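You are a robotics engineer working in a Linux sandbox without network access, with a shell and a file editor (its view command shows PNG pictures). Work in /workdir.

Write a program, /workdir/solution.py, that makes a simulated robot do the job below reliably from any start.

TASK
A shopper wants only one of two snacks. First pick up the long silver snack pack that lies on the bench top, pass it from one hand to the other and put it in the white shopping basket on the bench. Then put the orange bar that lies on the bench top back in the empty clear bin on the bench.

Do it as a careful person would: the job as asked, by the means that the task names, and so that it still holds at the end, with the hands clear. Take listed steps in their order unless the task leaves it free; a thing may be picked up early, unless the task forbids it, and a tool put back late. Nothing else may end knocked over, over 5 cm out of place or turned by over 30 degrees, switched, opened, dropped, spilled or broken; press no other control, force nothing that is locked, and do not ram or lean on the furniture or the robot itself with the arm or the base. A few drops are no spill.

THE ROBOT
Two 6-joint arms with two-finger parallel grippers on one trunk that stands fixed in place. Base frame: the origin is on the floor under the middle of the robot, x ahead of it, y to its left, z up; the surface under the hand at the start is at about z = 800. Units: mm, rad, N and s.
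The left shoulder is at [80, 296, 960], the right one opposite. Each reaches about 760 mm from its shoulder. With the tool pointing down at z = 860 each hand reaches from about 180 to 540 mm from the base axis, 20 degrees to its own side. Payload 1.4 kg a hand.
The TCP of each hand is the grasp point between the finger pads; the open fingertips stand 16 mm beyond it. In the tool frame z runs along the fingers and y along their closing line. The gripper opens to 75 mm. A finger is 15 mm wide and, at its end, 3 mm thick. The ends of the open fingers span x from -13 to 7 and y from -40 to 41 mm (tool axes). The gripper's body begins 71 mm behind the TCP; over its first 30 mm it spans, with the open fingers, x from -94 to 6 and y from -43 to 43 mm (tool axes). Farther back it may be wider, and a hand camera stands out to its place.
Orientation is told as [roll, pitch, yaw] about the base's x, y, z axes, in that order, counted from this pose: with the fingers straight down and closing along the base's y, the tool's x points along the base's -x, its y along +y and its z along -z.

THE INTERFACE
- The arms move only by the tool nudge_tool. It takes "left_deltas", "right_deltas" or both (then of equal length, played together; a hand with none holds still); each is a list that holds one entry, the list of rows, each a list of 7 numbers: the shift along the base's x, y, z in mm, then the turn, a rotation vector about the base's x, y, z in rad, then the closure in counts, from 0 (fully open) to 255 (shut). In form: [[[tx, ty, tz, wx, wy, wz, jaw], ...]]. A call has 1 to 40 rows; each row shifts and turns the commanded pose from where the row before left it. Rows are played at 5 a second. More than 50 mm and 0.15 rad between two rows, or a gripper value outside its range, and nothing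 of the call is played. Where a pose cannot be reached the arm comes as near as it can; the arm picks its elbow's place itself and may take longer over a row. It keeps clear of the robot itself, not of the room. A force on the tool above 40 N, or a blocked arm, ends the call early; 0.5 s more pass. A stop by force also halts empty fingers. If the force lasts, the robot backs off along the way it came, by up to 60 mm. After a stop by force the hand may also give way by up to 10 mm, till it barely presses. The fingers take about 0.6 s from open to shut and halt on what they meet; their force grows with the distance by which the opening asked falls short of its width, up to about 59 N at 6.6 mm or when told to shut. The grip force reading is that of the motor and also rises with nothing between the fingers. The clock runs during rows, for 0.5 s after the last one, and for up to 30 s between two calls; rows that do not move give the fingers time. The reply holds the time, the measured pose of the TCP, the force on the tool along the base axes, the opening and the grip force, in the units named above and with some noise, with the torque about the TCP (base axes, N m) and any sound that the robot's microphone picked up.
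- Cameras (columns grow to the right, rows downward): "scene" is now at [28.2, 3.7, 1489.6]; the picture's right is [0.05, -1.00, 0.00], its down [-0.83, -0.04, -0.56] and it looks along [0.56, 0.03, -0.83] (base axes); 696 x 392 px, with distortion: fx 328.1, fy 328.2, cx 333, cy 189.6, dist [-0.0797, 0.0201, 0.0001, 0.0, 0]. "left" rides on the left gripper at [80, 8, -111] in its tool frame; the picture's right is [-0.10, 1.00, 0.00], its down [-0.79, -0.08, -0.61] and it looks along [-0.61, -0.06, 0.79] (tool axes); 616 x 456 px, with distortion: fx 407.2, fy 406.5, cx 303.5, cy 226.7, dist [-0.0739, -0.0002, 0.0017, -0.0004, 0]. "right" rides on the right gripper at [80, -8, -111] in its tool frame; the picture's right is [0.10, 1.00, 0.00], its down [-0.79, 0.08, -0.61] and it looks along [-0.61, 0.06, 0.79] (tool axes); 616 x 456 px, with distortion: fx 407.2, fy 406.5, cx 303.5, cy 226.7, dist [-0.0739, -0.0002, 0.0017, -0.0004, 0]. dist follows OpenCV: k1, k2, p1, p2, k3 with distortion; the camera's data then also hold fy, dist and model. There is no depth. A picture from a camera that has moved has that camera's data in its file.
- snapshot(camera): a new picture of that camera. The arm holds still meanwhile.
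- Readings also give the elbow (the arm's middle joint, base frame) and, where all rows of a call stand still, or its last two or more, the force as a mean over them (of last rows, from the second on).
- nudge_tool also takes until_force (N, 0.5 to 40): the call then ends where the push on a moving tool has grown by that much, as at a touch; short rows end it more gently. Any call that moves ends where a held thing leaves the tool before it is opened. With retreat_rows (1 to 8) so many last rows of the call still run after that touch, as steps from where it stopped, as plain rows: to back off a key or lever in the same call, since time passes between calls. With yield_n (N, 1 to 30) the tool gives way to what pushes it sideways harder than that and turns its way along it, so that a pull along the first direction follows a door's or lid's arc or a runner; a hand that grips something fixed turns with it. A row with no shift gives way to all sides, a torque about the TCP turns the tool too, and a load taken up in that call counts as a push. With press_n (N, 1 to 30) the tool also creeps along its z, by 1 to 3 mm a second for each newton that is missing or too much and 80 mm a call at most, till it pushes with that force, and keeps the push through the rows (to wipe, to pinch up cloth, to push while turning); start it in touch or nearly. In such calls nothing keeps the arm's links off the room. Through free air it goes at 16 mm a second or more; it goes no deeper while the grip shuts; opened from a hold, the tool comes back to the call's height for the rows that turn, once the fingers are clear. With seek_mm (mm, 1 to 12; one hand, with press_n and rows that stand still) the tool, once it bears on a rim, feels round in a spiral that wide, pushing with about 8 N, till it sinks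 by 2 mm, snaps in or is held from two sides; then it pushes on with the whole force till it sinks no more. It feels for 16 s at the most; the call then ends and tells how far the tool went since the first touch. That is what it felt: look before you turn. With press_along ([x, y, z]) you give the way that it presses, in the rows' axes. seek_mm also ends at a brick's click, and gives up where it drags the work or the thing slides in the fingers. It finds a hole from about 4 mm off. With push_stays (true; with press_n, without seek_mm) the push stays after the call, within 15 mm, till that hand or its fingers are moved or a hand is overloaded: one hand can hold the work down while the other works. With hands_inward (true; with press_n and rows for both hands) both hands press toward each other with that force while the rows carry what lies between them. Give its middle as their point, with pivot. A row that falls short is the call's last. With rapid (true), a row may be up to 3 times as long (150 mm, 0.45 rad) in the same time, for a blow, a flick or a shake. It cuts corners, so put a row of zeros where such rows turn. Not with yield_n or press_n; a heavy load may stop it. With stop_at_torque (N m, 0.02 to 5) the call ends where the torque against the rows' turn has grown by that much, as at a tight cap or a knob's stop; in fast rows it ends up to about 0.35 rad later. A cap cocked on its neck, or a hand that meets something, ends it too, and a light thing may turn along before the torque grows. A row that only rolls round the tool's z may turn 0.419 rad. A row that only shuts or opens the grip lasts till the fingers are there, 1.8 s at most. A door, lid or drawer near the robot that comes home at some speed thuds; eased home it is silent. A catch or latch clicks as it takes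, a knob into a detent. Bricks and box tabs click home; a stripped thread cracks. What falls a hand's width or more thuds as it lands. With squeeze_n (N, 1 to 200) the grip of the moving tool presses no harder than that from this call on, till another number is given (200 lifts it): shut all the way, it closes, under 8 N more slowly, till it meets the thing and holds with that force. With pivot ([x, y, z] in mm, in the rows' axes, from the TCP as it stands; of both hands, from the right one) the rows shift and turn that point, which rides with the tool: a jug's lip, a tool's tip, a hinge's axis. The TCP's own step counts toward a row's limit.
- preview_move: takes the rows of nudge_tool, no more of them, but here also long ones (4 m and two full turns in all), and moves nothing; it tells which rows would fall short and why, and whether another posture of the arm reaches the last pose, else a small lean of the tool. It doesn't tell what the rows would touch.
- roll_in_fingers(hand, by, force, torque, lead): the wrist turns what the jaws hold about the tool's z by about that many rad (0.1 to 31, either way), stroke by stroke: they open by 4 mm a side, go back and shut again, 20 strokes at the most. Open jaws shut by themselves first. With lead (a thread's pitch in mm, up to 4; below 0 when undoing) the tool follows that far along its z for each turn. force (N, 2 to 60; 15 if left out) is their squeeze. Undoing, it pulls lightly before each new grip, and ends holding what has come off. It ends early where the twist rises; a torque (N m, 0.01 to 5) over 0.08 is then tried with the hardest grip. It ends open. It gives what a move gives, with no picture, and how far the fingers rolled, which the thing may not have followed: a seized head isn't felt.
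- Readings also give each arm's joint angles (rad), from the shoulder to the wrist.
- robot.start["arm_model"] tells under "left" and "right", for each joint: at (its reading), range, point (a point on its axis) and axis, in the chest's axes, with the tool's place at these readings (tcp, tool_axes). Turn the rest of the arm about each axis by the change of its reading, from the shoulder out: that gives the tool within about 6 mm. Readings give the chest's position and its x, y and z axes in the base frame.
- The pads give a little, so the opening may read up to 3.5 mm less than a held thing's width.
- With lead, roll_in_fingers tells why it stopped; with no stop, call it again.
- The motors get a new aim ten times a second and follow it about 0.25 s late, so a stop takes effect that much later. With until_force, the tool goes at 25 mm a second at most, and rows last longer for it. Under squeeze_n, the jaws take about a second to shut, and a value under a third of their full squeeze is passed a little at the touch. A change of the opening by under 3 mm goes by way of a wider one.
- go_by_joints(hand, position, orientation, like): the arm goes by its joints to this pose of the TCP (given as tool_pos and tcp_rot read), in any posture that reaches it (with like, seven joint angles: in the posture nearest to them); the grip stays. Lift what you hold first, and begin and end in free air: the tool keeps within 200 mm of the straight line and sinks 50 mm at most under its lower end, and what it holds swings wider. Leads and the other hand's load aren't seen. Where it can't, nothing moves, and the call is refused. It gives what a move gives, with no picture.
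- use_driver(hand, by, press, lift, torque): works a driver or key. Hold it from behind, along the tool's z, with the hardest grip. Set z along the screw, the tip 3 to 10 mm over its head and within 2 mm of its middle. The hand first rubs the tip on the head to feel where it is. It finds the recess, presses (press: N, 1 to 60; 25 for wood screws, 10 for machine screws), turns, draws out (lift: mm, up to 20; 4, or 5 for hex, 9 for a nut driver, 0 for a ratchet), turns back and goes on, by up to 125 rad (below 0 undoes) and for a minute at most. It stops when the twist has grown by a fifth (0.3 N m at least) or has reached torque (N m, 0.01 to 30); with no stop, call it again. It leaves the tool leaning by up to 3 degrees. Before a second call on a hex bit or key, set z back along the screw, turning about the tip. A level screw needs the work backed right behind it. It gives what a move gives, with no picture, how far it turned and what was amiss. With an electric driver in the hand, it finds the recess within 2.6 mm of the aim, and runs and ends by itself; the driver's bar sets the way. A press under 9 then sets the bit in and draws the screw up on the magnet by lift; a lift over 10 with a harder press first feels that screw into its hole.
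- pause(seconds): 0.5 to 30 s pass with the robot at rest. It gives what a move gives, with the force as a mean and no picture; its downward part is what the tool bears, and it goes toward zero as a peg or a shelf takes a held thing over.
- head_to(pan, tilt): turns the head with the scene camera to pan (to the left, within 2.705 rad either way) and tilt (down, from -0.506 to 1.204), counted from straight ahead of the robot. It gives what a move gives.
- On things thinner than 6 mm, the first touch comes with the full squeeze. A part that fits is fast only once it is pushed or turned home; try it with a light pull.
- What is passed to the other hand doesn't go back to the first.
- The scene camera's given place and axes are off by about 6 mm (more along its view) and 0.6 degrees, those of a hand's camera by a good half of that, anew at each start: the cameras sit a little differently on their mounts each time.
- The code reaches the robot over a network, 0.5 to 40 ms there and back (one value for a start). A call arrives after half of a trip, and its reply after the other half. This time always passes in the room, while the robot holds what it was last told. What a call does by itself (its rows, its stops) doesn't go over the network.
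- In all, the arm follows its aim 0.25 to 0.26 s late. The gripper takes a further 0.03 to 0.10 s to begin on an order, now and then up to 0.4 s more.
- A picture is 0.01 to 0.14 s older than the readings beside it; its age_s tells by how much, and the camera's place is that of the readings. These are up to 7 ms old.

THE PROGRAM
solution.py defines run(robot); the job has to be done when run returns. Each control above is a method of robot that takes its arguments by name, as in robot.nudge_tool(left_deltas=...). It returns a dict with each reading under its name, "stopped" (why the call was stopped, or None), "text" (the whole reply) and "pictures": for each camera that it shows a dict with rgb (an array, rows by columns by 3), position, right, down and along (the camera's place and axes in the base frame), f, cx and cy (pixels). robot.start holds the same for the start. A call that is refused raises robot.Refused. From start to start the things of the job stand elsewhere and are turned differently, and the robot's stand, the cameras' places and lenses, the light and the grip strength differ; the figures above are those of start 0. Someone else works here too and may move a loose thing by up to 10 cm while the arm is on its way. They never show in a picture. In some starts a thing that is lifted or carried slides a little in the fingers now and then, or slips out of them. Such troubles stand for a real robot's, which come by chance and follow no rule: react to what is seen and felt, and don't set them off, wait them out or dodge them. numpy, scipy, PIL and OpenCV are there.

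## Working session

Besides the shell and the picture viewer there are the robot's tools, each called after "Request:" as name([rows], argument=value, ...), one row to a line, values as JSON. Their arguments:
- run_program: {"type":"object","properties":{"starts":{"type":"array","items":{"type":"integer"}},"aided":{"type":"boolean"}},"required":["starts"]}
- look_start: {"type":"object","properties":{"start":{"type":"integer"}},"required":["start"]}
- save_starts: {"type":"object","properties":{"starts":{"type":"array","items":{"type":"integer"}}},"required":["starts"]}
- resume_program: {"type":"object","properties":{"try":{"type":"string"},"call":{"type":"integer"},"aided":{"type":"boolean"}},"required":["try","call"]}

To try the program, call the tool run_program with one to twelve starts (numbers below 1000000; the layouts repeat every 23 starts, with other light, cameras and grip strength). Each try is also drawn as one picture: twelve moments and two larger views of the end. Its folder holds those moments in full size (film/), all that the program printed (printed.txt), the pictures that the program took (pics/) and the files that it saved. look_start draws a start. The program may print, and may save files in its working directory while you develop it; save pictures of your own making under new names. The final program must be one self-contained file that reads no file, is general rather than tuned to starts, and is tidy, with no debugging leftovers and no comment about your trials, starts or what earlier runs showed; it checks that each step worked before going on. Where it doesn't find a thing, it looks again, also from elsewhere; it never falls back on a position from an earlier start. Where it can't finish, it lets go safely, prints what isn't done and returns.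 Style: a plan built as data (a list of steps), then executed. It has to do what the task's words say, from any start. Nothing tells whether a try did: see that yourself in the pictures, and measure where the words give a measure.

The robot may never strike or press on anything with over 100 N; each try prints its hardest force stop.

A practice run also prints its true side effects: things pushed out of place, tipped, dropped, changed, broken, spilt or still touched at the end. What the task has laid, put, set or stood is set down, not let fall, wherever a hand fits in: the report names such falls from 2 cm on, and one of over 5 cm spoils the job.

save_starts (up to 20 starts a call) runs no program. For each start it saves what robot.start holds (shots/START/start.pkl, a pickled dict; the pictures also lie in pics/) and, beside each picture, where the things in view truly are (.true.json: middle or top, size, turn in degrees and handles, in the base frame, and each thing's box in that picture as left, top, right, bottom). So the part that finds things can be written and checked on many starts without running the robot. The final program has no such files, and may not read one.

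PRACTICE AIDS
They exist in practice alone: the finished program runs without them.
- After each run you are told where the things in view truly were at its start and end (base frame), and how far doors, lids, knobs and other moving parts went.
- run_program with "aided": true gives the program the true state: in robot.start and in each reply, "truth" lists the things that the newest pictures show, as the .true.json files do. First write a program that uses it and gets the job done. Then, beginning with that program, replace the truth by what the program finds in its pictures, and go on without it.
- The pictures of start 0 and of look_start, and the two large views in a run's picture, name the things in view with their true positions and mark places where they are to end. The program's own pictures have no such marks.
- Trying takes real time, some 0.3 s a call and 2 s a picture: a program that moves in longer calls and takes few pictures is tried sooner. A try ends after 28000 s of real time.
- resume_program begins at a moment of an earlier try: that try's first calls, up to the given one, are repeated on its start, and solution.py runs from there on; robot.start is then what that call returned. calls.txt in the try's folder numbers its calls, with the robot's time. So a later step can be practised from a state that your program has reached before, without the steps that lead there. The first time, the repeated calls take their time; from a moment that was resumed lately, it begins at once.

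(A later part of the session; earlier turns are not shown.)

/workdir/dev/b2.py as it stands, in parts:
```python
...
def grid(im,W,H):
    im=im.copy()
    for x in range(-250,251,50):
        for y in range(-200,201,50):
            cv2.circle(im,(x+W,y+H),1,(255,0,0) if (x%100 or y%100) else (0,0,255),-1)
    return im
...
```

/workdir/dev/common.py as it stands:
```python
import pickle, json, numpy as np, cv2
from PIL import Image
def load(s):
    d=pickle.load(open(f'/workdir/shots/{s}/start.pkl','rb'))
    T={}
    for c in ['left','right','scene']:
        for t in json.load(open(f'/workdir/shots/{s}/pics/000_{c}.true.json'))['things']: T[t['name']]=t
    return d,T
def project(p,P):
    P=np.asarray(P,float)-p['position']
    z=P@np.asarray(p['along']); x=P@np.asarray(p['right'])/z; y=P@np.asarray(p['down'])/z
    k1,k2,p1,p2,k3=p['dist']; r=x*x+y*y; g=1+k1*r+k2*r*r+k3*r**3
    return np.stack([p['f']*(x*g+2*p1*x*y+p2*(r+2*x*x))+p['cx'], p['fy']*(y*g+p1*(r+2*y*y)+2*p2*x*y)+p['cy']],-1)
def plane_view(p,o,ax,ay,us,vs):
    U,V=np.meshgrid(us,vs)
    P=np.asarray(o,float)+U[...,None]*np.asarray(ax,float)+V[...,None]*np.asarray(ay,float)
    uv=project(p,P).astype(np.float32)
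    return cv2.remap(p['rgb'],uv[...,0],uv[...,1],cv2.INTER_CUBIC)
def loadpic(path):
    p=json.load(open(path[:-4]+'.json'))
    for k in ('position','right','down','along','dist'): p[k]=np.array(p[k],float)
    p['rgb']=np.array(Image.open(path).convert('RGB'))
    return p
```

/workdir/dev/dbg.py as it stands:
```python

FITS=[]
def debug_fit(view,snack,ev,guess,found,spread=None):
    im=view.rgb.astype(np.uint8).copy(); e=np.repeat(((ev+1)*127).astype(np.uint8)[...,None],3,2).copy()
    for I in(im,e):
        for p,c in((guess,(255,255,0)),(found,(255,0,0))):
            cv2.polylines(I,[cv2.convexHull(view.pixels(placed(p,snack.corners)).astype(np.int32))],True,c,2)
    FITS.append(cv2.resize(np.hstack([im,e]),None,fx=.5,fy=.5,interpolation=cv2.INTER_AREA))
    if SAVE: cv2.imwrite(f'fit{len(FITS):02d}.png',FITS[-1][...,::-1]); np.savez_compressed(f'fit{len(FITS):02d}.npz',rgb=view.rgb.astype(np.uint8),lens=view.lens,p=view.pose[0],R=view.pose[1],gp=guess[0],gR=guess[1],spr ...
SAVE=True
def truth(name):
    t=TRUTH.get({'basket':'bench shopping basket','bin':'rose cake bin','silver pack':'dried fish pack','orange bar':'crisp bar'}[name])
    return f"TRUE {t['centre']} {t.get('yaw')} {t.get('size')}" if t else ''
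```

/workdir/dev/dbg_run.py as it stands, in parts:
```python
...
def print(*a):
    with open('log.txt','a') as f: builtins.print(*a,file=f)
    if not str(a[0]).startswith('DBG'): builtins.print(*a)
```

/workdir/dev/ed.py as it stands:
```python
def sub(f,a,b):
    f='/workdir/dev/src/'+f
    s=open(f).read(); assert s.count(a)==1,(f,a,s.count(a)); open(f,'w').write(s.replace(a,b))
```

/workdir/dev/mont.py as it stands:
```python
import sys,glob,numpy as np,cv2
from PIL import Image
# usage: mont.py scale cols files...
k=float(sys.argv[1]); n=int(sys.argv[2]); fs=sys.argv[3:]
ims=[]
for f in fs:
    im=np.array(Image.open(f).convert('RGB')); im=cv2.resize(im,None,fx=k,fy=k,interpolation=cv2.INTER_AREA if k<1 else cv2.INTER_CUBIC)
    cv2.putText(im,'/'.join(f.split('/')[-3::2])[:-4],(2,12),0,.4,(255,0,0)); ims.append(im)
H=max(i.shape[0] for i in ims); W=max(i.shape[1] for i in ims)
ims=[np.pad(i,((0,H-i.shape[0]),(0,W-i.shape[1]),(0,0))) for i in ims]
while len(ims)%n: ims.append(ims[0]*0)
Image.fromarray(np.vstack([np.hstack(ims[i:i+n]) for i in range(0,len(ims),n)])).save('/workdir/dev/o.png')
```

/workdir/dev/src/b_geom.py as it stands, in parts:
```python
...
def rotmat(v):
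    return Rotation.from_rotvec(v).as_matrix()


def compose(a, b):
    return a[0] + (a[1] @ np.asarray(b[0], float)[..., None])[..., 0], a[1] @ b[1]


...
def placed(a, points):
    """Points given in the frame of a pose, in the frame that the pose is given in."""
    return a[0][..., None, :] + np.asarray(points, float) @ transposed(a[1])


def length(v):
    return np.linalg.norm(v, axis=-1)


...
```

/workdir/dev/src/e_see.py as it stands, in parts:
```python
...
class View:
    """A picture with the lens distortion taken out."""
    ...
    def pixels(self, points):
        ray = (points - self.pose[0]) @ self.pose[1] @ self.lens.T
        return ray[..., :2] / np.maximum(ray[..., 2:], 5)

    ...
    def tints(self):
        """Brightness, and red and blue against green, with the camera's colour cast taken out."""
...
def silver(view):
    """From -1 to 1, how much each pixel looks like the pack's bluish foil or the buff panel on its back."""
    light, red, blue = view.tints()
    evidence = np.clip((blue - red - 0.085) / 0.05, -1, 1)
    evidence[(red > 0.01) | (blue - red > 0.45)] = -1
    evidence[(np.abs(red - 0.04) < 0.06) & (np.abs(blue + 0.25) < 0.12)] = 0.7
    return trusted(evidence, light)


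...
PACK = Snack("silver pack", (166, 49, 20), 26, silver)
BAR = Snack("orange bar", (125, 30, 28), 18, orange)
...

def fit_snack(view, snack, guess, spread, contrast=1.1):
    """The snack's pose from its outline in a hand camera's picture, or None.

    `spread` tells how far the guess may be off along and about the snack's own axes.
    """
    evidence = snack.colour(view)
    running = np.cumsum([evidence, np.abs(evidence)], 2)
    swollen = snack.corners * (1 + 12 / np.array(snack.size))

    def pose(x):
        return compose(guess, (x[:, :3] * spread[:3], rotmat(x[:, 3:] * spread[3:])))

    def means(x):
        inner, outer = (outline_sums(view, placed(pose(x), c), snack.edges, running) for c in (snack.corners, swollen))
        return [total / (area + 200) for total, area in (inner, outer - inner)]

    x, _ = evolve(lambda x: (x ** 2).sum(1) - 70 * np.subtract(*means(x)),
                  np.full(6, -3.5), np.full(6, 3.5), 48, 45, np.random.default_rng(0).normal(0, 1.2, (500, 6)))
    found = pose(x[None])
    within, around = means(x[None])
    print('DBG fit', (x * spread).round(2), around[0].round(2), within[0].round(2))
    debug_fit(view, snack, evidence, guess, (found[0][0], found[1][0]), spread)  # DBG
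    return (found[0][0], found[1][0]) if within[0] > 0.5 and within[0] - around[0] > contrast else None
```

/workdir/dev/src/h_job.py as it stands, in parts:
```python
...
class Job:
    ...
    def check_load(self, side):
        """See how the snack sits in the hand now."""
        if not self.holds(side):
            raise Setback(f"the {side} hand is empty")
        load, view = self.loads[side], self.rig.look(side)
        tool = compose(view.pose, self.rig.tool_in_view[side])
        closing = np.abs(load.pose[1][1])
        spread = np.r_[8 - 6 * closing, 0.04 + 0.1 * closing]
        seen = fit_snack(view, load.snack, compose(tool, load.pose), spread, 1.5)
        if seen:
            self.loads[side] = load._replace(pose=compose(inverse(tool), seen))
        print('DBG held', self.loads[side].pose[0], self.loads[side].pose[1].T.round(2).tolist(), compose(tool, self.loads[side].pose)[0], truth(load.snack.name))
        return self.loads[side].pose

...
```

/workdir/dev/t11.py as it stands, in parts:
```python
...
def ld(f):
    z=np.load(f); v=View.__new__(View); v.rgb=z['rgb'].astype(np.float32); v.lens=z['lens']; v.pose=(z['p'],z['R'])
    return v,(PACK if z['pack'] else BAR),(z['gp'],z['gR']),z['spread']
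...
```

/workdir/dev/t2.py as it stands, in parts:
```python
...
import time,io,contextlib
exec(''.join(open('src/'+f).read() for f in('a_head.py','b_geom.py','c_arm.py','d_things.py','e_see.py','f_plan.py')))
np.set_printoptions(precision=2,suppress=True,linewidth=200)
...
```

```bash
cd /workdir/dev; python dig.py 022
```

```text
022_start100 draw 210/34|again [1.99 0.01]|lay 12|down  lag[ 4 2 12]|in 2368|again [0. 0.]|lay 9|down  lag[11 0 25]|<243.5 right hand out of reach, approached as far as the arm can: row 1 (row 1: the arm can't take that pose from this posture; short by 0.0 mm and 0.052 rad>|in 3808|DONE 
    fits .99 .98 .93 .93 .85 .92 .94 .89 .97 .98 .98 .92 .94 .94 .88 routes 14 24 24 42 18 29 40 40 21 21 39 26 xylag (16, '243.5 put the bar')
022_start101 <8.6 left hand out of reach, approached as far as the arm can: row 6 (row 6: the arm would meet the robot's body; short by 11.0 mm and 0.035 rad)>|!!resync left [ -57.53 -218.11 -152.45]|!!Setback on the way to find the basket and the bin: the left hand stopped early: out of reach.|draw 120/28|again [0.8 0. ]|lay 14|down  lag[ 9 1 21]|in 2592|again [3.54 0. ]|lay 12|down  lag[ 6 4 23]|in 6192|DONE 
    fits .97 .96 .93 .94 .96 .96 .96 .95 .98 .97 .98 .97 .94 .93 .93 routes -3 39 25 25 11 39 25 25 xylag (226, '8.6 find the basket')
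022_start102 draw 60/22|again [3.71 0. ]|lay 13|down  lag[ 7 -1 16]|in 1968|again [2.5 0. ]|lay 16|down  lag[ 4 0 18]|in 4768|DONE 
    fits .96 .96 .92 .93 .93 .94 .94 .82 .95 .97 .97 .95 .91 .9 .86 routes 65 26 26 48 14 24 28 40 25 25 28 xylag (10, '71.0 bring the basket')
022_start103 draw 150/30|again [ 2.1 -0. ]|lay 17|down  lag[ 5 1 18]|in 1776|again [2.5 0. ]|lay 5|down  lag[ 4 -1 16]|in 2208|DONE 
    fits .95 .95 .88 .89 .91 .92 .83 .91 .88 .96 .97 .86 .91 .9 .9 routes 4 47 26 26 22 50 27 40 26 26 44 xylag (12, '83.6 bring the basket')
022_start104 draw 180/31|again [ 3.09 -0.01]|lay 13|down  lag[12 -1 27]|in 1968|again [0. 0.]|lay 19|down  lag[ 3 1 15]|in 2240|DONE 
    fits .95 .98 .91 .92 .9 .88 .94 .82 .92 .97 .95 .91 .93 .93 .93 routes 30 61 25 25 21 31 26 51 25 25 xylag (12, '142.6 put the pack')
022_start105 draw 120/30|again [ 3.91 -0.01]|lay 15|down  lag[ 4 -2 15]|in 2544|again [5. 0.]|lay 1|down  lag[ 5 1 16]|in 3344|DONE 
    fits .99 .98 .92 .9 .9 .95 .94 .94 .97 .96 .98 .88 .92 .92 .94 routes 41 25 25 16 11 46 41 40 25 25 51 xylag (12, '176.5 have the basket')
022_start106 draw 120/27|!!Setback on the way to pass the pack to the left hand: the left hand did not get hold of the pack.|draw 0/20|!!Setback on the way to pass the pack to the left hand: the left hand did not get hold of the pack.|draw 0/14|again [ 1.18 -0.01]|lay 13|down  lag[13 -2 23]|in 1632|again [0. 0.]|lay 1|down  lag[ 3 -1 12]|in 2352|DONE 
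    fits .95 .95 .91 .92 .94 .93 .95 .47 .93 .93 -0.3 .93 .69 .91 .81 .78 .86 .98 .86 .93 .93 .91 routes 43 25 25 21 21 22 22 22 39 61 25 25 58 xylag (13, '200.0 put the pack')
022_start107 draw 210/34|again [2.98 0.02]|lay 14|down  lag[ 4 2 16]|in 3104|again [0. 0.]|lay 10|down  lag[ 8 -1 20]|in 3456|DONE 
    fits .96 .96 .88 .89 .88 .92 .95 .96 .97 .97 .93 .89 .93 .92 .86 routes 11 22 22 23 39 52 22 22 57 30 xylag (14, '167.8 have the basket')
022_start114 draw 150/30|again [2.54 0.01]|lay 27|down  lag[10 0 21]|in 1152|again [3.54 0. ]|lay 42|down  lag[ 7 1 20]|in 5216|DONE 
    fits .98 .94 .92 .93 .94 .95 .96 .91 .96 .98 .98 .95 .92 .9 .92 routes 19 22 22 45 12 40 25 34 55 22 22 xylag (11, '71.5 bring the basket')
```

```bash
cd /workdir/dev; head -12 ../runs/022_start101/log.txt | cut -c1-250; awk '/==== pass/,/==== put the pack/' ../runs/022_start106/log.txt | cut -c1-220; python mont.py 1 2 ../runs/022_start106/fit0[78].png ../runs/022_start106/fit1[014567].png
```

```text
DBG ==== find the basket and the bin
DBG tub basket [604. 299. 800.] 107 
DBG 5.2 right [ 249. -401. 1008.] lag [-0.  1.  0.] F [ 3. -1.  2.] gap 74.9 
DBG route left 0 [-3. 45.] -3
DBG 8.6 left [191. 184. 856.] lag [ -58. -218. -152.] F [-1.  2.  1.] gap 74.9  left hand out of reach, approached as far as the arm can: row 6 (row 6: the arm would meet the robot's body; short by 11.0 mm and 0.035 rad)
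DBG !!resync left [ -57.53 -218.11 -152.45]
Setback on the way to find the basket and the bin: the left hand stopped early: out of reach.
DBG ==== find the basket and the bin
DBG tub basket [604. 299. 800.] 107 
DBG route left 0 [39. 45.] 39
DBG 15.2 left [ 251.  401. 1011.] lag [ 3. -1.  2.] F [ 3. -0.  3.] gap 74.9 
DBG mount [ 9.  -3.6 -3.8  0.4  0.2  0.3] 3689 0.39
DBG ==== pass the pack to the left hand
DBG 82.3 left [ 218.  445. 1045.] lag [ 1. -1.  4.] F [0. 1. 2.] gap 74.7 
DBG fit [ 2.79 -0.08  0.12 -0.   -0.04 -0.  ] -0.91 0.94
DBG held [-35.5    1.75  18.4 ] [[-0.95, 0.01, 0.32], [0.02, 1.0, 0.02], [-0.32, 0.02, -0.95]] [ 366.3  -103.58  910.6 ] 
DBG meeting [ 0.02  0.33  2.38 -0.    1.34  0.2 ] [[ 358. -112.  907.]] [[0.94, 0.3, 0.17], [-0.25, 0.23, 0.94], [0.24, -0.93, 0.29]] [40.] [0.]
DBG 84.9 right [ 322. -129.  898.] lag [-1.  0. -2.] F [-3.  1.  1.] gap 49.2 
DBG fit [-0.73 -0.2   0.42 -0.    0.   -0.  ] -0.94 0.93
DBG held [-34.94   1.55  17.77] [[-0.95, 0.01, 0.32], [0.02, 1.0, 0.02], [-0.32, 0.02, -0.95]] [ 357.1  -112.4   903.91] 
DBG route left 0 [45. 21.] 21
DBG 94.8 left [374. -81. 986.] lag [-2.  1.  5.] F [-0. -1.  1.] gap 74.7 
DBG fit [ 2.31  8.44 -6.93 -0.01  0.06 -0.01] -0.69 0.95
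DBG 96.9 left [393. -91. 923.] lag [ 1. -1.  7.] F [-1.  0.  1.] gap 74.7 
DBG 97.8 left [393. -90. 918.] lag [ 1. -1.  7.] F [ 0. -0.  2.] gap 74.7 
DBG fit [-4.8   4.78  1.48 -0.01 -0.04 -0.02] -0.75 0.47
DBG 99.1 left [393. -90. 918.] lag [ 1. -1.  7.] F [-1. -1.  1.] gap 74.7 
DBG 101.2 left [376. -68. 976.] lag [  1.   1. -10.] F [-2. -0. -2.] gap 74.7 
Setback on the way to pass the pack to the left hand: the left hand did not get hold of the pack.
DBG ==== pick up the silver pack
DBG ==== bring the basket within reach
DBG route left 0 [21. 45.] 21
DBG 111.5 left [ 272.  454. 1111.] lag [4. 2. 4.] F [ 3. -1.  4.] gap 74.7 
DBG 112.8 left [ 219.  448. 1044.] lag [3. 1. 4.] F [2. 2. 3.] gap 74.7 
DBG tub basket [554. 283. 800.] 19 
DBG draw 0 20
DBG ==== pass the pack to the left hand
DBG 114.6 left [ 219.  448. 1044.] lag [3. 1. 4.] F [2. 1. 2.] gap 74.7 
DBG fit [ 0.13  0.08 -0.35 -0.01  0.   -0.  ] -0.92 0.93
DBG held [-34.95   1.64  18.14] [[-0.95, 0.01, 0.32], [0.02, 1.0, 0.02], [-0.32, 0.03, -0.94]] [ 358.14 -112.37  904.24] 
DBG meeting [0.02 0.33 2.38 0.01 1.35 0.19] [[ 357. -113.  907.]] [[0.94, 0.3, 0.16], [-0.24, 0.23, 0.94], [0.24, -0.92, 0.29]] [40.] [0.]
DBG 116.0 right [ 321. -130.  899.] lag [-0.  0. -2.] F [-3.  2. -0.] gap 49.2 
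DBG fit [-0.04 -0.02 -0.02  0.01  0.    0.  ] -0.92 0.93
DBG held [-34.9    1.62  18.14] [[-0.95, 0.01, 0.33], [0.02, 1.0, 0.02], [-0.33, 0.02, -0.94]] [ 356.42 -112.3   904.14] 
DBG route left 0 [45. 22.] 22
DBG 126.1 left [374. -83. 987.] lag [-2. -0.  6.] F [-3.  3. -1.] gap 74.7 
DBG fit [ 8.18  1.55 -7.45 -0.02  0.06  0.  ] -0.77 -0.3
DBG 127.4 left [374. -83. 987.] lag [-2. -0.  6.] F [-3.  2. -1.] gap 74.7 
DBG 128.3 left [374. -82. 986.] lag [-2. -0.  5.] F [-3.  3. -1.] gap 74.7 
Setback on the way to pass the pack to the left hand: the left hand did not get hold of the pack.
DBG ==== pick up the silver pack
DBG ==== bring the basket within reach
DBG route left 0 [22. 45.] 22
DBG 138.7 left [ 284.  456. 1131.] lag [4. 0. 4.] F [ 4. -0.  4.] gap 74.7 
DBG 140.2 left [ 219.  447. 1041.] lag [ 3. -0.  3.] F [ 2. -1.  1.] gap 74.7 
DBG tub basket [554. 283. 800.] 19 
DBG draw 0 14
DBG ==== pass the pack to the left hand
DBG 141.8 left [ 219.  447. 1041.] lag [ 3. -0.  3.] F [3. 0. 1.] gap 74.7 
DBG fit [ 0.09  0.13  0.26  0.   -0.   -0.  ] -0.93 0.93
DBG held [-35.07   1.75  17.93] [[-0.95, 0.01, 0.32], [0.02, 1.0, 0.01], [-0.32, 0.02, -0.95]] [ 357.16 -112.9   904.44] 
DBG meeting [ 0.23  0.37  1.9   0.83  0.86 -0.72] [[362. -89. 895.]] [[0.53, 0.8, 0.3], [-0.79, 0.33, 0.52], [0.32, -0.51, 0.8]] [40.] [0.]
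DBG 144.7 right [ 343. -125.  889.] lag [-1. -1.  1.] F [-4. -0.  0.] gap 48.9 
DBG fit [-0.24 -0.37 -2.29  0.01  0.02 -0.  ] -0.88 0.69
DBG held [-34.11   1.34  20.01] [[-0.94, 0.01, 0.34], [0.01, 1.0, 0.0], [-0.34, 0.0, -0.94]] [360.74 -89.4  894.5 ] 
DBG route left 0 [45. 22.] 22
DBG 155.1 left [323. -34. 949.] lag [ 1. -0.  3.] F [-0. -0.  2.] gap 74.7 
DBG fit [-1.83  5.28 -3.88 -0.08 -0.05  0.02] -0.57 0.91
DBG 157.2 left [374. -55. 908.] lag [-1.  1.  1.] F [-2.  1.  2.] gap 74.7 
DBG fit [ 0.54 -3.13  2.29  0.04  0.04 -0.01] -0.78 0.81
DBG 158.3 left [377. -57. 907.] lag [-1.  0.  1.] F [-2.  3.  1.] gap 74.7 
DBG 162.9 left [377. -57. 907.] lag [-2. -0.  1.] F [-1.  3. -0.] gap 19.8 
DBG 163.8 left [377. -57. 907.] lag [-2.  0.  1.] F [-1.  2. -1.] gap 19.8 
DBG 165.1 right [ 344. -125.  889.] lag [-1. -1.  1.] F [ 0. -0. -1.] gap 75.0 
DBG 166.8 right [ 350. -164.  921.] lag [-2.  1. -3.] F [-1.  0. -1.] gap 75.0 
DBG ==== have the pack in the left hand
DBG ==== put the pack in the basket
```

View /workdir/dev/o.png

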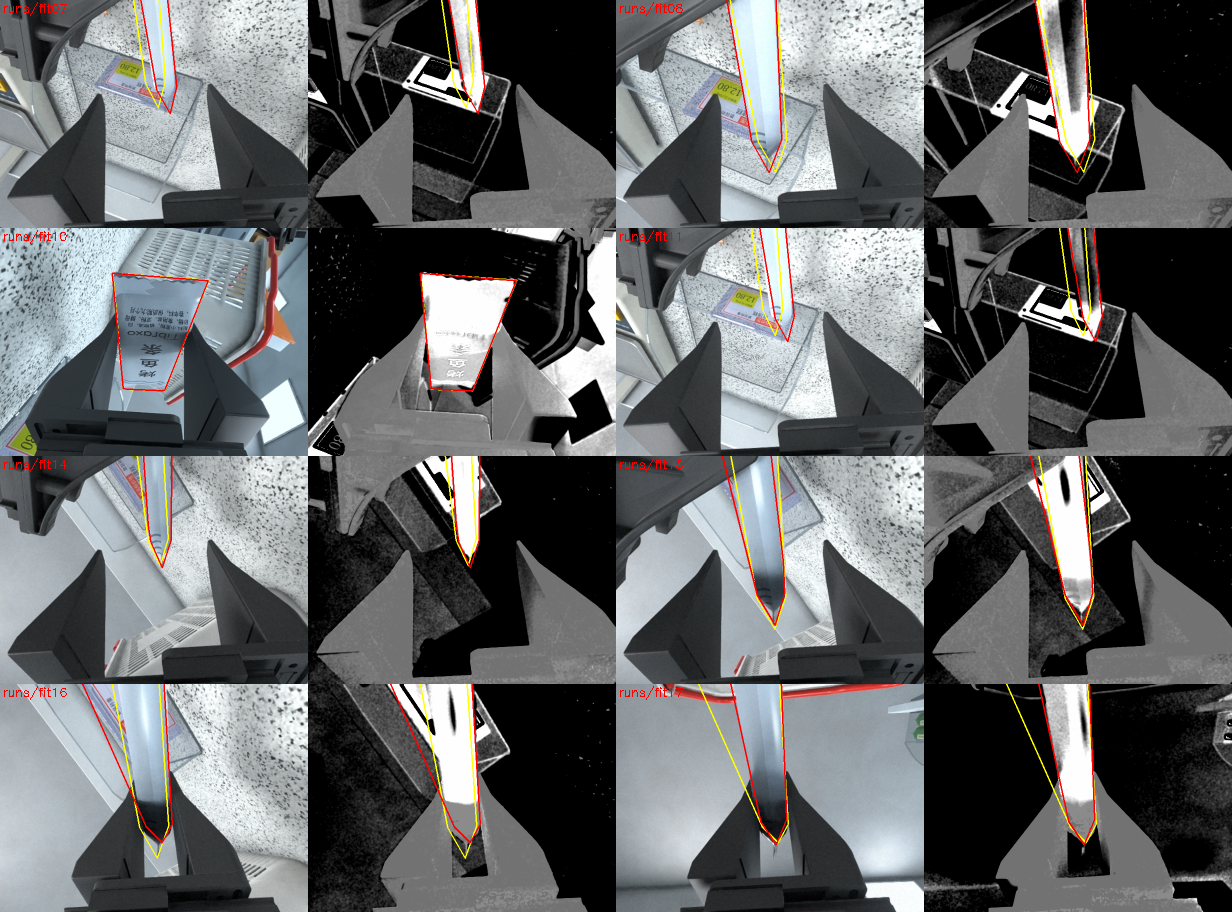

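```bash
cd /workdir/dev; cat t11.py; cat > t14.py <<'EOF'
from lib import *
import lib
lib.print=lambda *a:0
import builtins,pickle
import matplotlib; matplotlib.use('Agg'); import matplotlib.pyplot as plt
def view(z):
    v=View.__new__(View); v.rgb=z['rgb'].astype(np.float32); v.lens=z['lens']; v.pose=z['p'],z['R']; return v
fig,ax=plt.subplots(2,4,figsize=(16,8))
for k,f in enumerate(['07','11','16','10']):
    z=np.load(f'/workdir/runs/022_start106/fit{f}.npz'); v=view(z); got=[]
    lib.debug_fit=lambda v,s,e,g,f,sp:got.append(f)
    fit_snack(v,PACK,(z['gp'],z['gR']),z['spread'])
    m=np.zeros(v.rgb.shape[:2],np.uint8); cv2.fillConvexPoly(m,cv2.convexHull(v.pixels(placed(got[0] if f!='16' else (z['gp'],z['gR']),PACK.corners)).astype(np.int32)),1)
    i=cv2.erode(m,np.ones((13,13)))>0; o=(cv2.dilate(m,np.ones((121,121)))>0)&~(cv2.dilate(m,np.ones((25,25)))>0)
    L,r,b=v.tints(); raw=cv2.GaussianBlur(v.rgb,(0,0),1).max(2)
    for s,c in((o,'k'),(i,'r')):
        ax[0,k].plot(raw[s][::5],(b-r)[s][::5],c+',' ); s=s&(L>.4); ax[1,k].plot(r[s][::5],b[s][::5],c+',')
    ax[0,k].set_ylim(-.2,.4); ax[1,k].set_xlim(-.2,.1); ax[1,k].set_ylim(-.1,.25); ax[0,k].grid(); ax[1,k].grid()
plt.tight_layout(); plt.savefig('o.png',dpi=80)
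EOF
python t14.py
```

```text
from lib import *
def ld(f):
    z=np.load(f); v=View.__new__(View); v.rgb=z['rgb'].astype(np.float32); v.lens=z['lens']; v.pose=(z['p'],z['R'])
    return v,(PACK if z['pack'] else BAR),(z['gp'],z['gR']),z['spread']
if __name__=='__main__':
  R=[]
  for f in sorted(sum((glob.glob(f'../runs/{a}*/fit*.npz') for a in sys.argv[1:]),[])):
    v,S,g,sp=ld(f); o=io.StringIO()
    with contextlib.redirect_stdout(o): p=fit_snack(v,S,g,sp)
    w=o.getvalue().replace('[',' ').replace(']',' ').split(); x=np.array(w[2:8],float); a,b=map(float,w[8:10])
    R.append((b-a-.08*((x/sp)**2).sum()**.5*2,f[8:-4],x,a,b,FITS[-1]))
  R.sort(key=lambda r:r[0])
  for r in R[:15]: print(*r[1:5])
  sheet([r[5] for r in R[:15]],3,.8)Traceback (most recent call last):
  File "/workdir/dev/t14.py", line 5, in <module>
    import matplotlib; matplotlib.use('Agg'); import matplotlib.pyplot as plt
    ^^^^^^^^^^^^^^^^^
ModuleNotFoundError: No module named 'matplotlib'
```

View /workdir/dev/o.png

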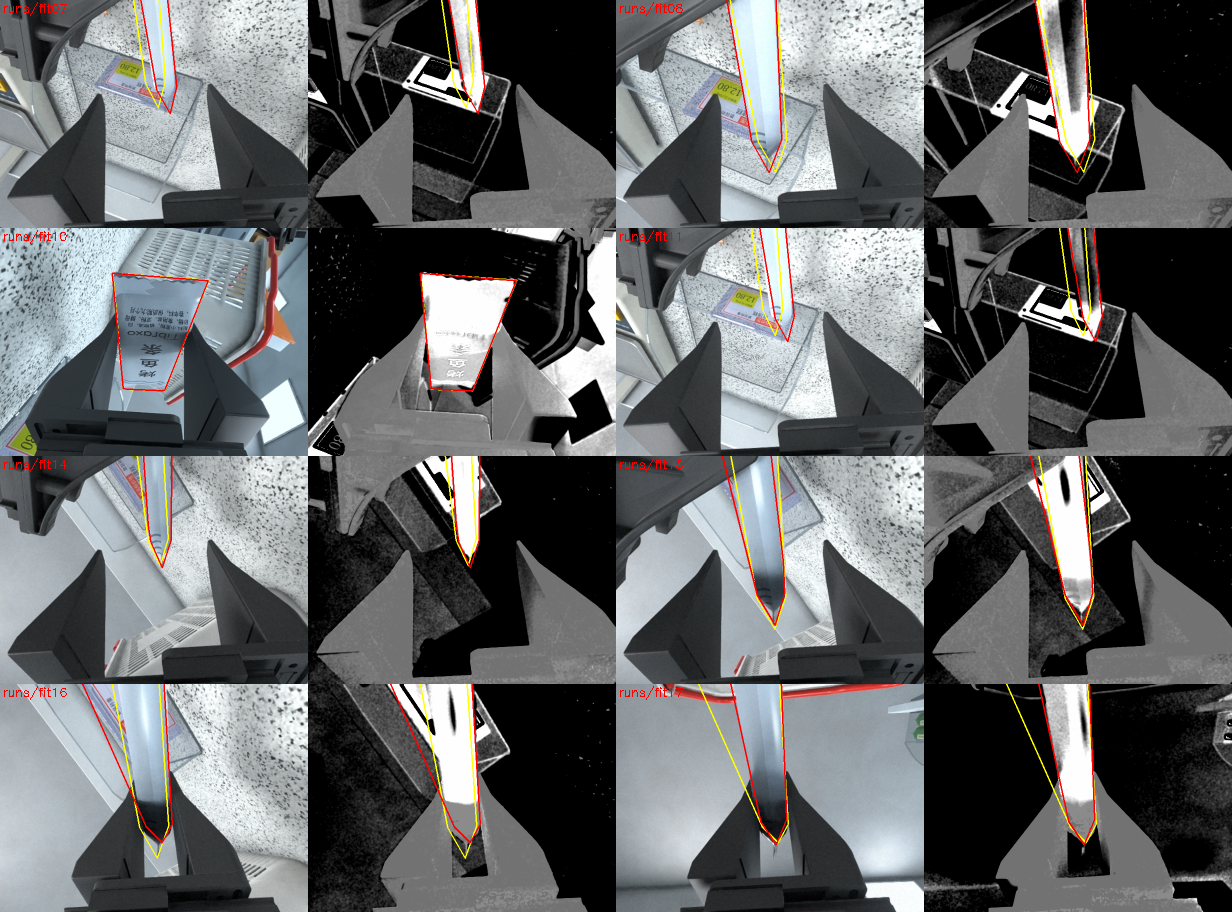

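```bash
cd /workdir/dev; cat > t14.py <<'EOF'
from lib import *
import lib
from t11 import ld
lib.print=lambda *a:0
def plot(sets,xr,yr,xt,yt):
    I=np.full((330,330,3),255,np.uint8); X=lambda x:np.clip((x-xr[0])/(xr[1]-xr[0])*329,0,329).astype(int); Y=lambda y:np.clip(329-(y-yr[0])/(yr[1]-yr[0])*329,0,329).astype(int)
    for t in xt: I[:,X(np.array(t))]=210; cv2.putText(I,f'{t:g}',(int(X(np.array(t))),325),0,.35,(0,0,200))
    for t in yt: I[Y(np.array(t))]=210; cv2.putText(I,f'{t:g}',(0,int(Y(np.array(t)))),0,.35,(0,0,200))
    for x,y,c in sets: I[Y(y),X(x)]=c
    return I
cols=[]
for f in sys.argv[1:]:
    v,S,g,sp=ld(f'/workdir/runs/{f}.npz'); got=[]
    lib.debug_fit=lambda v,s,e,g,f,sp:got.append(f)
    fit_snack(v,PACK,g,sp)
    m=np.zeros(v.rgb.shape[:2],np.uint8); cv2.fillConvexPoly(m,cv2.convexHull(v.pixels(placed(got[0] if '16' not in f else g,PACK.corners)).astype(np.int32)),1)
    i=cv2.erode(m,np.ones((13,13)))>0; o=(cv2.dilate(m,np.ones((121,121)))>0)&~(cv2.dilate(m,np.ones((25,25)))>0)
    L,r,b=v.tints(); raw=cv2.GaussianBlur(v.rgb,(0,0),1).max(2)
    S=[(o,(0,0,0)),(i,(255,0,0))]
    cols.append(np.vstack([plot([(raw[s][::5],(b-r)[s][::5],c) for s,c in S],(0,260),(-.2,.4),(100,150,200,250),(0,.1,.2)),plot([(r[s&(L>.4)][::5],b[s&(L>.4)][::5],c) for s,c in S],(-.2,.1),(-.1,.25),(-.1,-.05,0),(0,.1,.2))]))
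Image.fromarray(np.hstack(cols)).save('o.png')
EOF
python t14.py 022_start106/fit{07,11,16,10}
```

```text
(no output)
```

View /workdir/dev/o.png

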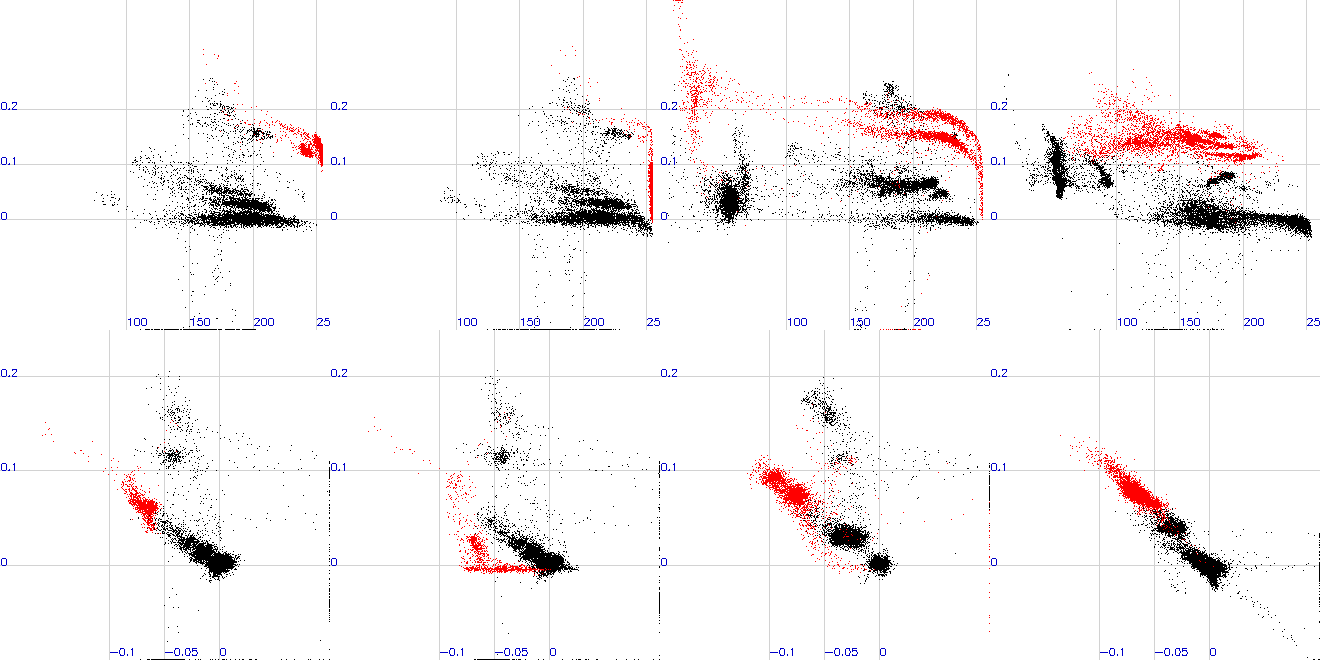

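```bash
cd /workdir/dev; cat t3.py; python t3.py > /tmp/t3_old.txt; python - <<'EOF'
from ed import sub
sub('e_see.py','''    evidence = np.clip((blue - red - 0.085) / 0.05, -1, 1)
    evidence[(red > 0.01) | (blue - red > 0.45)] = -1
''','''    clipped = cv2.GaussianBlur(view.rgb, (0, 0), 1.0) > 248
    tint = np.where(clipped[..., 2], -2 * red, blue - red)
    evidence = np.clip((tint - 0.085) / 0.05, np.where(clipped[..., 1], -0.2, -1), 1).astype(np.float32)
    evidence[(red > 0.03) | (blue + red > 0.06) | (tint > 0.45)] = -1
''')
EOF
python t3.py > /tmp/t3_new.txt; paste -d'\n' /tmp/t3_old.txt /tmp/t3_new.txt | cut -c1-160 | head -40;  python t11.py 015 022
```

```text
from lib import *
ims=[]
for s in (17,1,6,37,20,34):
    d,T=load(s); fs=sorted(glob.glob(f'../runs/008_start{s}/pics/*scene.png'))[2:]
    V=[View(loadpic(f)) for f in fs]; t=time.time()
    print(s,'raw',report(V[0],T))
    m=head_mount(V)
    for v in V: v.pose=compose(v.pose,m)
    print('  cal',report(V[0],T), report(V[4],T,'b'))
    v=V[0]; im=v.rgb.copy(); im[v.bench(),2]*=.4; ims.append(cv2.resize(im.astype(np.uint8),None,fx=.66,fy=.66,interpolation=cv2.INTER_AREA))
Image.fromarray(np.vstack([np.hstack(ims[:3]),np.hstack(ims[3:])])).save('o.png')
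17 raw  basket [-1. -1.] 1 bin [ 3. -7.] 1 | [-4. -4.] 0 | [ 0. -8.] 0[0.087, 1.668, 1.747]
17 raw  basket [-1. -1.] 1 bin [ 3. -7.] 1 | [-4. -4.] 0 | [ 0. -8.] 0[0.087, 1.667, 1.747]
DBG mount [-5.9  1.1  7.3 -0.   0.1  0.4] 3831 0.43
DBG mount [-5.9  1.1  7.3 -0.   0.1  0.4] 3831 0.43
  cal  basket [ 0. -1.] 0 bin [-1.  1.] 1 | [-4.  0.] 0 | [-4.  0.] 0[0.09, 1.69, 1.762]  basket [ 1. -1.] 0[]
  cal  basket [ 0. -1.] 0 bin [-1.  1.] 1 | [-4.  0.] 0 | [-4.  0.] 0[0.09, 1.69, 1.762]  basket [ 1. -1.] 0[]
1 raw  basket [-26.  -2.] 1 bin [-18.  15.] 0 | [-10.  10.] 0 | [-10.  14.] 0[0.07, 1.528, 1.743]
1 raw  basket [-26.  -2.] 1 bin [-18.  15.] 0 | [-10.  10.] 0 | [-10.  14.] 0[0.07, 1.528, 1.743]
DBG mount [  6.1  -6.6 -14.6   0.2   0.2   0.2] 4327 0.43
DBG mount [  6.1  -6.6 -14.6   0.2   0.2   0.2] 4327 0.43
  cal  basket [0. 0.] 0 bin [-1.  0.] 0 | [-2.  2.] 0 | [-2.  2.] 0[0.105, 1.527, 1.707]  basket [ 0. -0.] 0[]
  cal  basket [0. 0.] 0 bin [-1.  0.] 0 | [-2.  2.] 0 | [-2.  2.] 0[0.105, 1.527, 1.707]  basket [ 0. -0.] 0[]
6 raw  basket [26. 21.] -1 bin [32.  9.] -0 | [12. 12.] 0 | [8. 8.] 0[0.049, 1.596, 1.753]
6 raw  basket [26. 21.] -1 bin [32.  9.] -0 | [12. 12.] 0 | [8. 8.] 0[0.049, 1.596, 1.753]
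DBG mount [ 6.6  4.   5.7 -0.4  0.2 -0.3] 4248 0.41
DBG mount [ 6.6  4.   5.7 -0.4  0.2 -0.3] 4248 0.41
  cal  basket [6. 4.] -0 bin [2. 3.] 1 | [0. 4.] 0 | [0. 0.] 0[0.096, 1.603, 1.747]  basket [6. 2.] -0[]
  cal  basket [6. 4.] -0 bin [2. 3.] 1 | [0. 4.] 0 | [0. 0.] 0[0.096, 1.603, 1.747]  basket [6. 2.] -0[]
37 raw  basket [25. -3.] -0 bin [ 36. -20.] 0 | [ 16. -12.] 0 | [ 12. -16.] 0[0.049, 1.595, 1.71]
37 raw  basket [25. -3.] -0 bin [ 36. -20.] 0 | [ 16. -12.] 0 | [ 12. -16.] 0[0.049, 1.595, 1.71]
DBG mount [-4.5  7.6  5.4 -0.6 -0.6  0.1] 3758 0.4
DBG mount [-4.5  7.6  5.4 -0.6 -0.6  0.1] 3758 0.4
  cal  basket [3. 1.] -1 bin [1. 0.] 0 | [0. 0.] 0 | [-4.  0.] 0[0.102, 1.594, 1.753]  basket [4. 1.] -1[]
  cal  basket [3. 1.] -1 bin [1. 0.] 0 | [0. 0.] 0 | [-4.  0.] 0[0.102, 1.594, 1.753]  basket [4. 1.] -1[]
20 raw  basket [ 7. 16.] 0 bin [ 6. 11.] 0 | [ 2. 14.] 0 | [ 2. 10.] 0[0.073, 1.345, 1.743]
20 raw  basket [ 7. 16.] 0 bin [ 6. 11.] 0 | [ 2. 14.] 0 | [ 2. 10.] 0[0.073, 1.345, 1.743]
DBG mount [ 4.7  2.9  2.2 -0.1  0.3  0.1] 3524 0.42
DBG mount [ 4.7  2.9  2.2 -0.1  0.3  0.1] 3524 0.42
  cal  basket [1. 3.] 0 bin [-2. -1.] 0 | [-2.  6.] 0 | [-6.  2.] 0[0.076, 1.335, 1.747]  basket [1. 2.] 0[]
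  cal  basket [1. 3.] 0 bin [-2. -1.] 0 | [-2.  6.] 0 | [-6.  2.] 0[0.076, 1.335, 1.747]  basket [1. 2.] 0[]
34 raw  basket [-11.  -1.] -0 bin [-10.   4.] 0 | [-6.  4.] 0 | [-10.   8.] 0[0.108, 1.266, 1.725]
34 raw  basket [-11.  -1.] -0 bin [-10.   4.] 0 | [-6.  4.] 0 | [-10.   8.] 0[0.108, 1.266, 1.725]
DBG mount [ 5.  -0.1 -5.7  0.4 -0.1  0.1] 3593 0.38
DBG mount [ 5.  -0.1 -5.7  0.4 -0.1  0.1] 3593 0.38
  cal  basket [1. 0.] -0 bin [ 0. -0.] 0 | [-2.  0.] 0 | [-6.  4.] 0[0.107, 1.262, 1.71]  basket [ 1. -0.] -0[]
  cal  basket [1. 0.] -0 bin [ 0. -0.] 0 | [-2.  0.] 0 | [-6.  4.] 0[0.107, 1.262, 1.71]  basket [ 1. -0.] -0[]
015_start43/fit07 [-7.9   6.85 34.23  0.06 -0.28  0.1 ] -0.87 0.62
015_start43/fit08 [-20.35  -2.82   2.65   0.    -0.28  -0.01] -0.76 0.67
015_start43/fit05 [  4.08  -1.26 -21.17   0.03   0.37   0.03] -0.88 0.73
022_start107/fit10 [ 0.19 -4.67  0.3  -0.02  0.01  0.06] -0.25 0.97
015_start42/fit06 [ 1.6   1.18 -2.84  0.01  0.01  0.01] -0.87 0.36
015_start45/fit16 [11.68  1.72 -2.49 -0.01  0.41 -0.02] -0.9 0.81
015_start45/fit17 [ 8.65 -1.04 11.59 -0.01 -0.01  0.01] -0.6 0.89
015_start45/fit15 [-20.21  -1.03 -16.57   0.01   0.05   0.02] -0.93 0.84
015_start40/fit14 [ -2.45  -0.71 -16.46  -0.01   0.36   0.01] -0.9 0.87
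022_start102/fit06 [-0.19 -0.06 -2.81  0.02  0.05  0.01] -0.43 0.95
015_start45/fit01 [ 3.92 14.74 20.59  0.01 -0.06 -0.04] -0.96 0.97
015_start43/fit10 [ 3.7  22.91  0.13 -0.02  0.03  0.13] -0.88 0.94
022_start106/fit17 [  2.92 -17.99  -0.88   0.    -0.03   0.26] -0.94 0.88
015_start45/fit11 [ 6.55 -2.68 20.9   0.01 -0.04 -0.05] -0.94 0.98
015_start40/fit07 [-20.22  22.35  -5.45   0.    -0.02  -0.01] -0.97 0.92
```

View /workdir/dev/o.png

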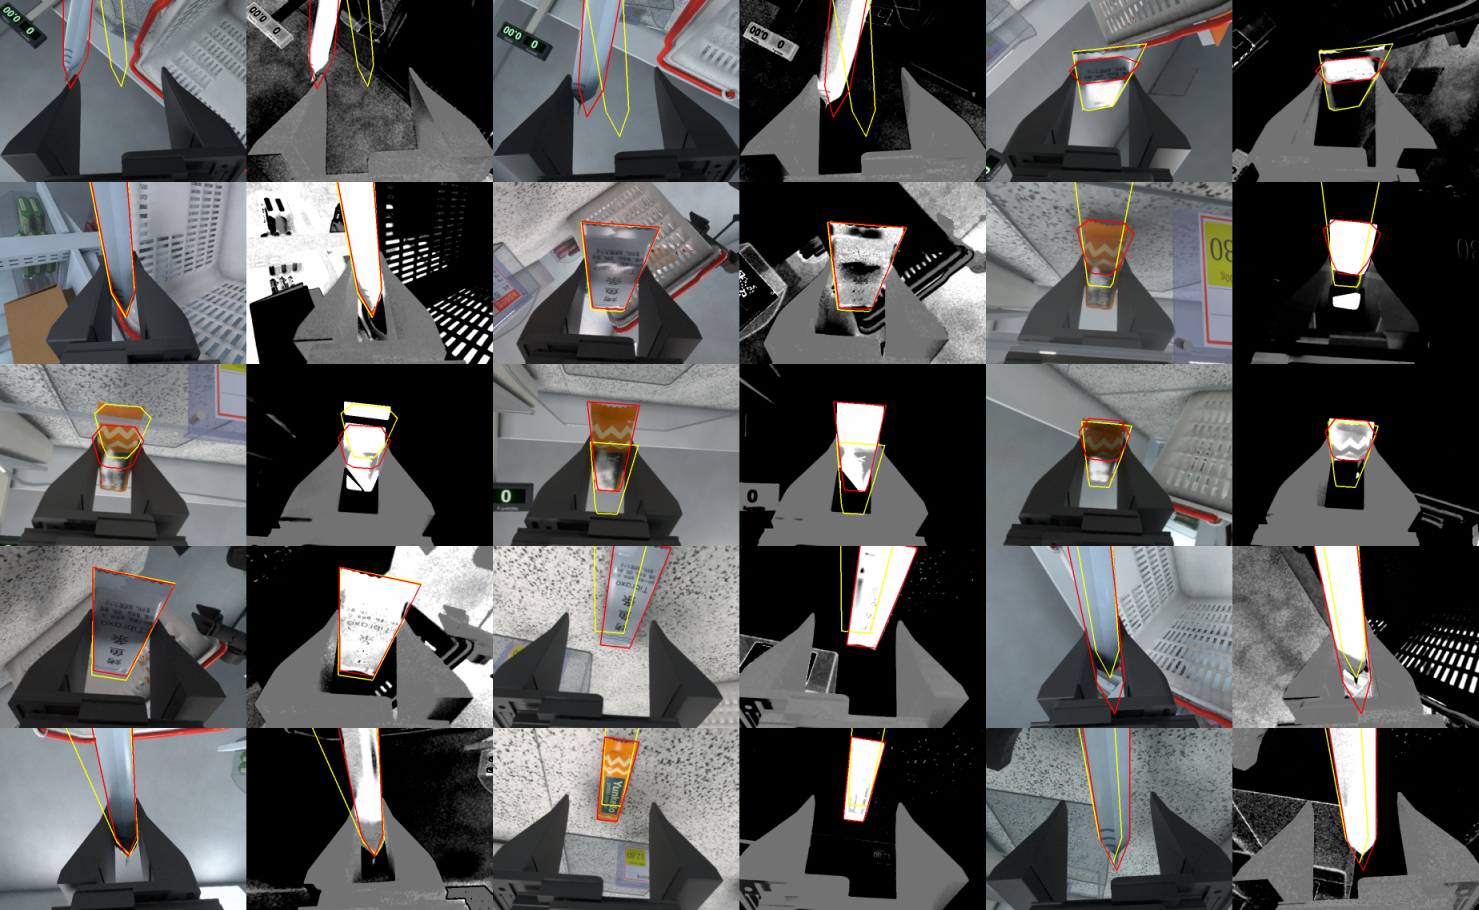

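```bash
cd /workdir/dev; python - <<'EOF'
from ed import sub
sub('e_see.py','def fit_snack(view, snack, guess, spread, contrast=1.1):','def fit_snack(view, snack, guess, spread, held=False):')
sub('e_see.py','''    evidence = snack.colour(view)
    running''','''    evidence = snack.colour(view)
    if held:  # Where a held snack should be but does not show, that is more often glare than a slide.
        expected = cv2.convexHull(view.pixels(placed(guess, snack.corners)).astype(np.int32))
        evidence = np.maximum(evidence, cv2.fillConvexPoly(np.full_like(evidence, -1), expected, GL))
    running''')
sub('e_see.py','> contrast else None','> (1.5 if held else 1.1) else None')
EOF
cat > t15.py <<'EOF'
import os; os.environ['OMP_NUM_THREADS']='1'; os.environ['OPENBLAS_NUM_THREADS']='1'
from lib import *
import lib,builtins
from t11 import ld
from multiprocessing import Pool
lib.print=lambda *a:0; lib.debug_fit=lambda *a:0; print=builtins.print
def d(a,b,S): return length(placed(a,S.corners)-placed(b,S.corners)).max()
def one(f):
    v,S,g,sp=ld(f)
    if sp[:3].min()>4: return
    rng=np.random.default_rng(abs(hash(f))%1000); o=[]
    lib.GL=-1; ref=fit_snack(v,S,g,sp,True) or g
    k=sp[:3].argmin(); t=rng.normal(0,9,3); t[k]=0; r=np.zeros(3); r[k]=rng.normal(0,.15); g2=compose(ref,(t,rotmat(r)))
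    for gl in(-1,-.2,-.08):
        lib.GL=gl; o+=[d(fit_snack(v,S,g,sp,True) or g,g,S),d(fit_snack(v,S,g2,sp,True) or g2,ref,S)]
    return f[8:-4],('bar' if S is BAR else 'R' if k==1 else 'L'),o+[d(g2,ref,S)]
R=[r for r in Pool(2).map(one,sorted(glob.glob('../runs/015*/fit*.npz')+glob.glob('../runs/022*/fit*.npz'))) if r]
for k in('R','L','bar'):
    a=np.array([r[2] for r in R if r[1]==k]); print(k,len(a)); print(np.percentile(a,(50,80,95,100),0).round())
for r in sorted(R,key=lambda r:-max(r[2][0:6:2]))[:16]: print(r[0],r[1],np.round(r[2]))
EOF
python t15.py
```

```text
R 75
[[ 3.  1.  2.  4.  2.  5. 18.]
 [ 6.  3.  5.  8.  5. 11. 28.]
 [12.  6. 13. 22. 11. 25. 37.]
 [52. 29. 16. 29. 14. 36. 41.]]
L 36
[[ 9. 10.  6. 13.  6. 13. 21.]
 [12. 16. 10. 17. 11. 18. 27.]
 [24. 19. 20. 22. 17. 23. 32.]
 [41. 35. 34. 37. 34. 35. 38.]]
bar 59
[[ 5.  2.  5.  6.  4.  7. 17.]
 [11.  5. 11. 12. 10. 16. 24.]
 [28. 37. 16. 37. 15. 37. 34.]
 [39. 52. 24. 45. 25. 45. 42.]]
015_start43/fit05 R [52. 21. 13. 21.  6. 21. 35.]
022_start106/fit17 L [41. 14. 19. 17.  7. 16. 25.]
015_start40/fit14 bar [39.  0.  9.  6.  4. 12. 26.]
015_start43/fit10 L [34. 14. 34. 15. 34. 13. 24.]
015_start42/fit15 bar [29.  1.  7. 10.  6. 12. 12.]
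015_start45/fit15 bar [29.  1. 24.  1. 25.  2. 12.]
015_start45/fit16 bar [28.  2. 24.  2. 24.  2. 19.]
015_start12/fit10 L [14. 17. 23. 17. 24. 17. 21.]
015_start40/fit09 L [20.  8. 10. 17. 10. 18. 27.]
015_start43/fit06 R [17.  7. 16.  7. 10.  9. 18.]
015_start40/fit12 bar [12.  3. 16.  4. 17.  7.  7.]
015_start38/fit13 bar [13.  3. 16.  8. 15.  8. 16.]
015_start44/fit09 L [15. 12. 15. 12. 15. 12. 22.]
015_start45/fit18 bar [15.  2.  9.  4.  8.  5. 20.]
022_start104/fit09 L [ 9.  7.  8.  7. 14.  6. 16.]
015_start45/fit03 R [14.  1. 14.  1. 14.  1. 22.]
```

```bash
cd /workdir/dev; sed -i 's/expected, GL))/expected, -0.25))/' src/e_see.py; sed -i 's/compose(tool, load.pose), spread, 1.5)/compose(tool, load.pose), spread, held=True)/' src/h_job.py; ls ../runs/022_start101/pics/*.png | head -14; python mont.py 1 2 $(ls ../runs/022_start101/pics/*scene.png | sed -n '2p;3p;6p;7p')
```

```text
../runs/022_start101/pics/000_left.png
../runs/022_start101/pics/000_right.png
../runs/022_start101/pics/000_scene.png
../runs/022_start101/pics/001_left.png
../runs/022_start101/pics/002_right.png
../runs/022_start101/pics/005_scene.png
../runs/022_start101/pics/010_scene.png
../runs/022_start101/pics/015_scene.png
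../runs/022_start101/pics/018_scene.png
../runs/022_start101/pics/021_scene.png
../runs/022_start101/pics/024_scene.png
../runs/022_start101/pics/027_scene.png
../runs/022_start101/pics/028_scene.png
../runs/022_start101/pics/029_scene.png
```

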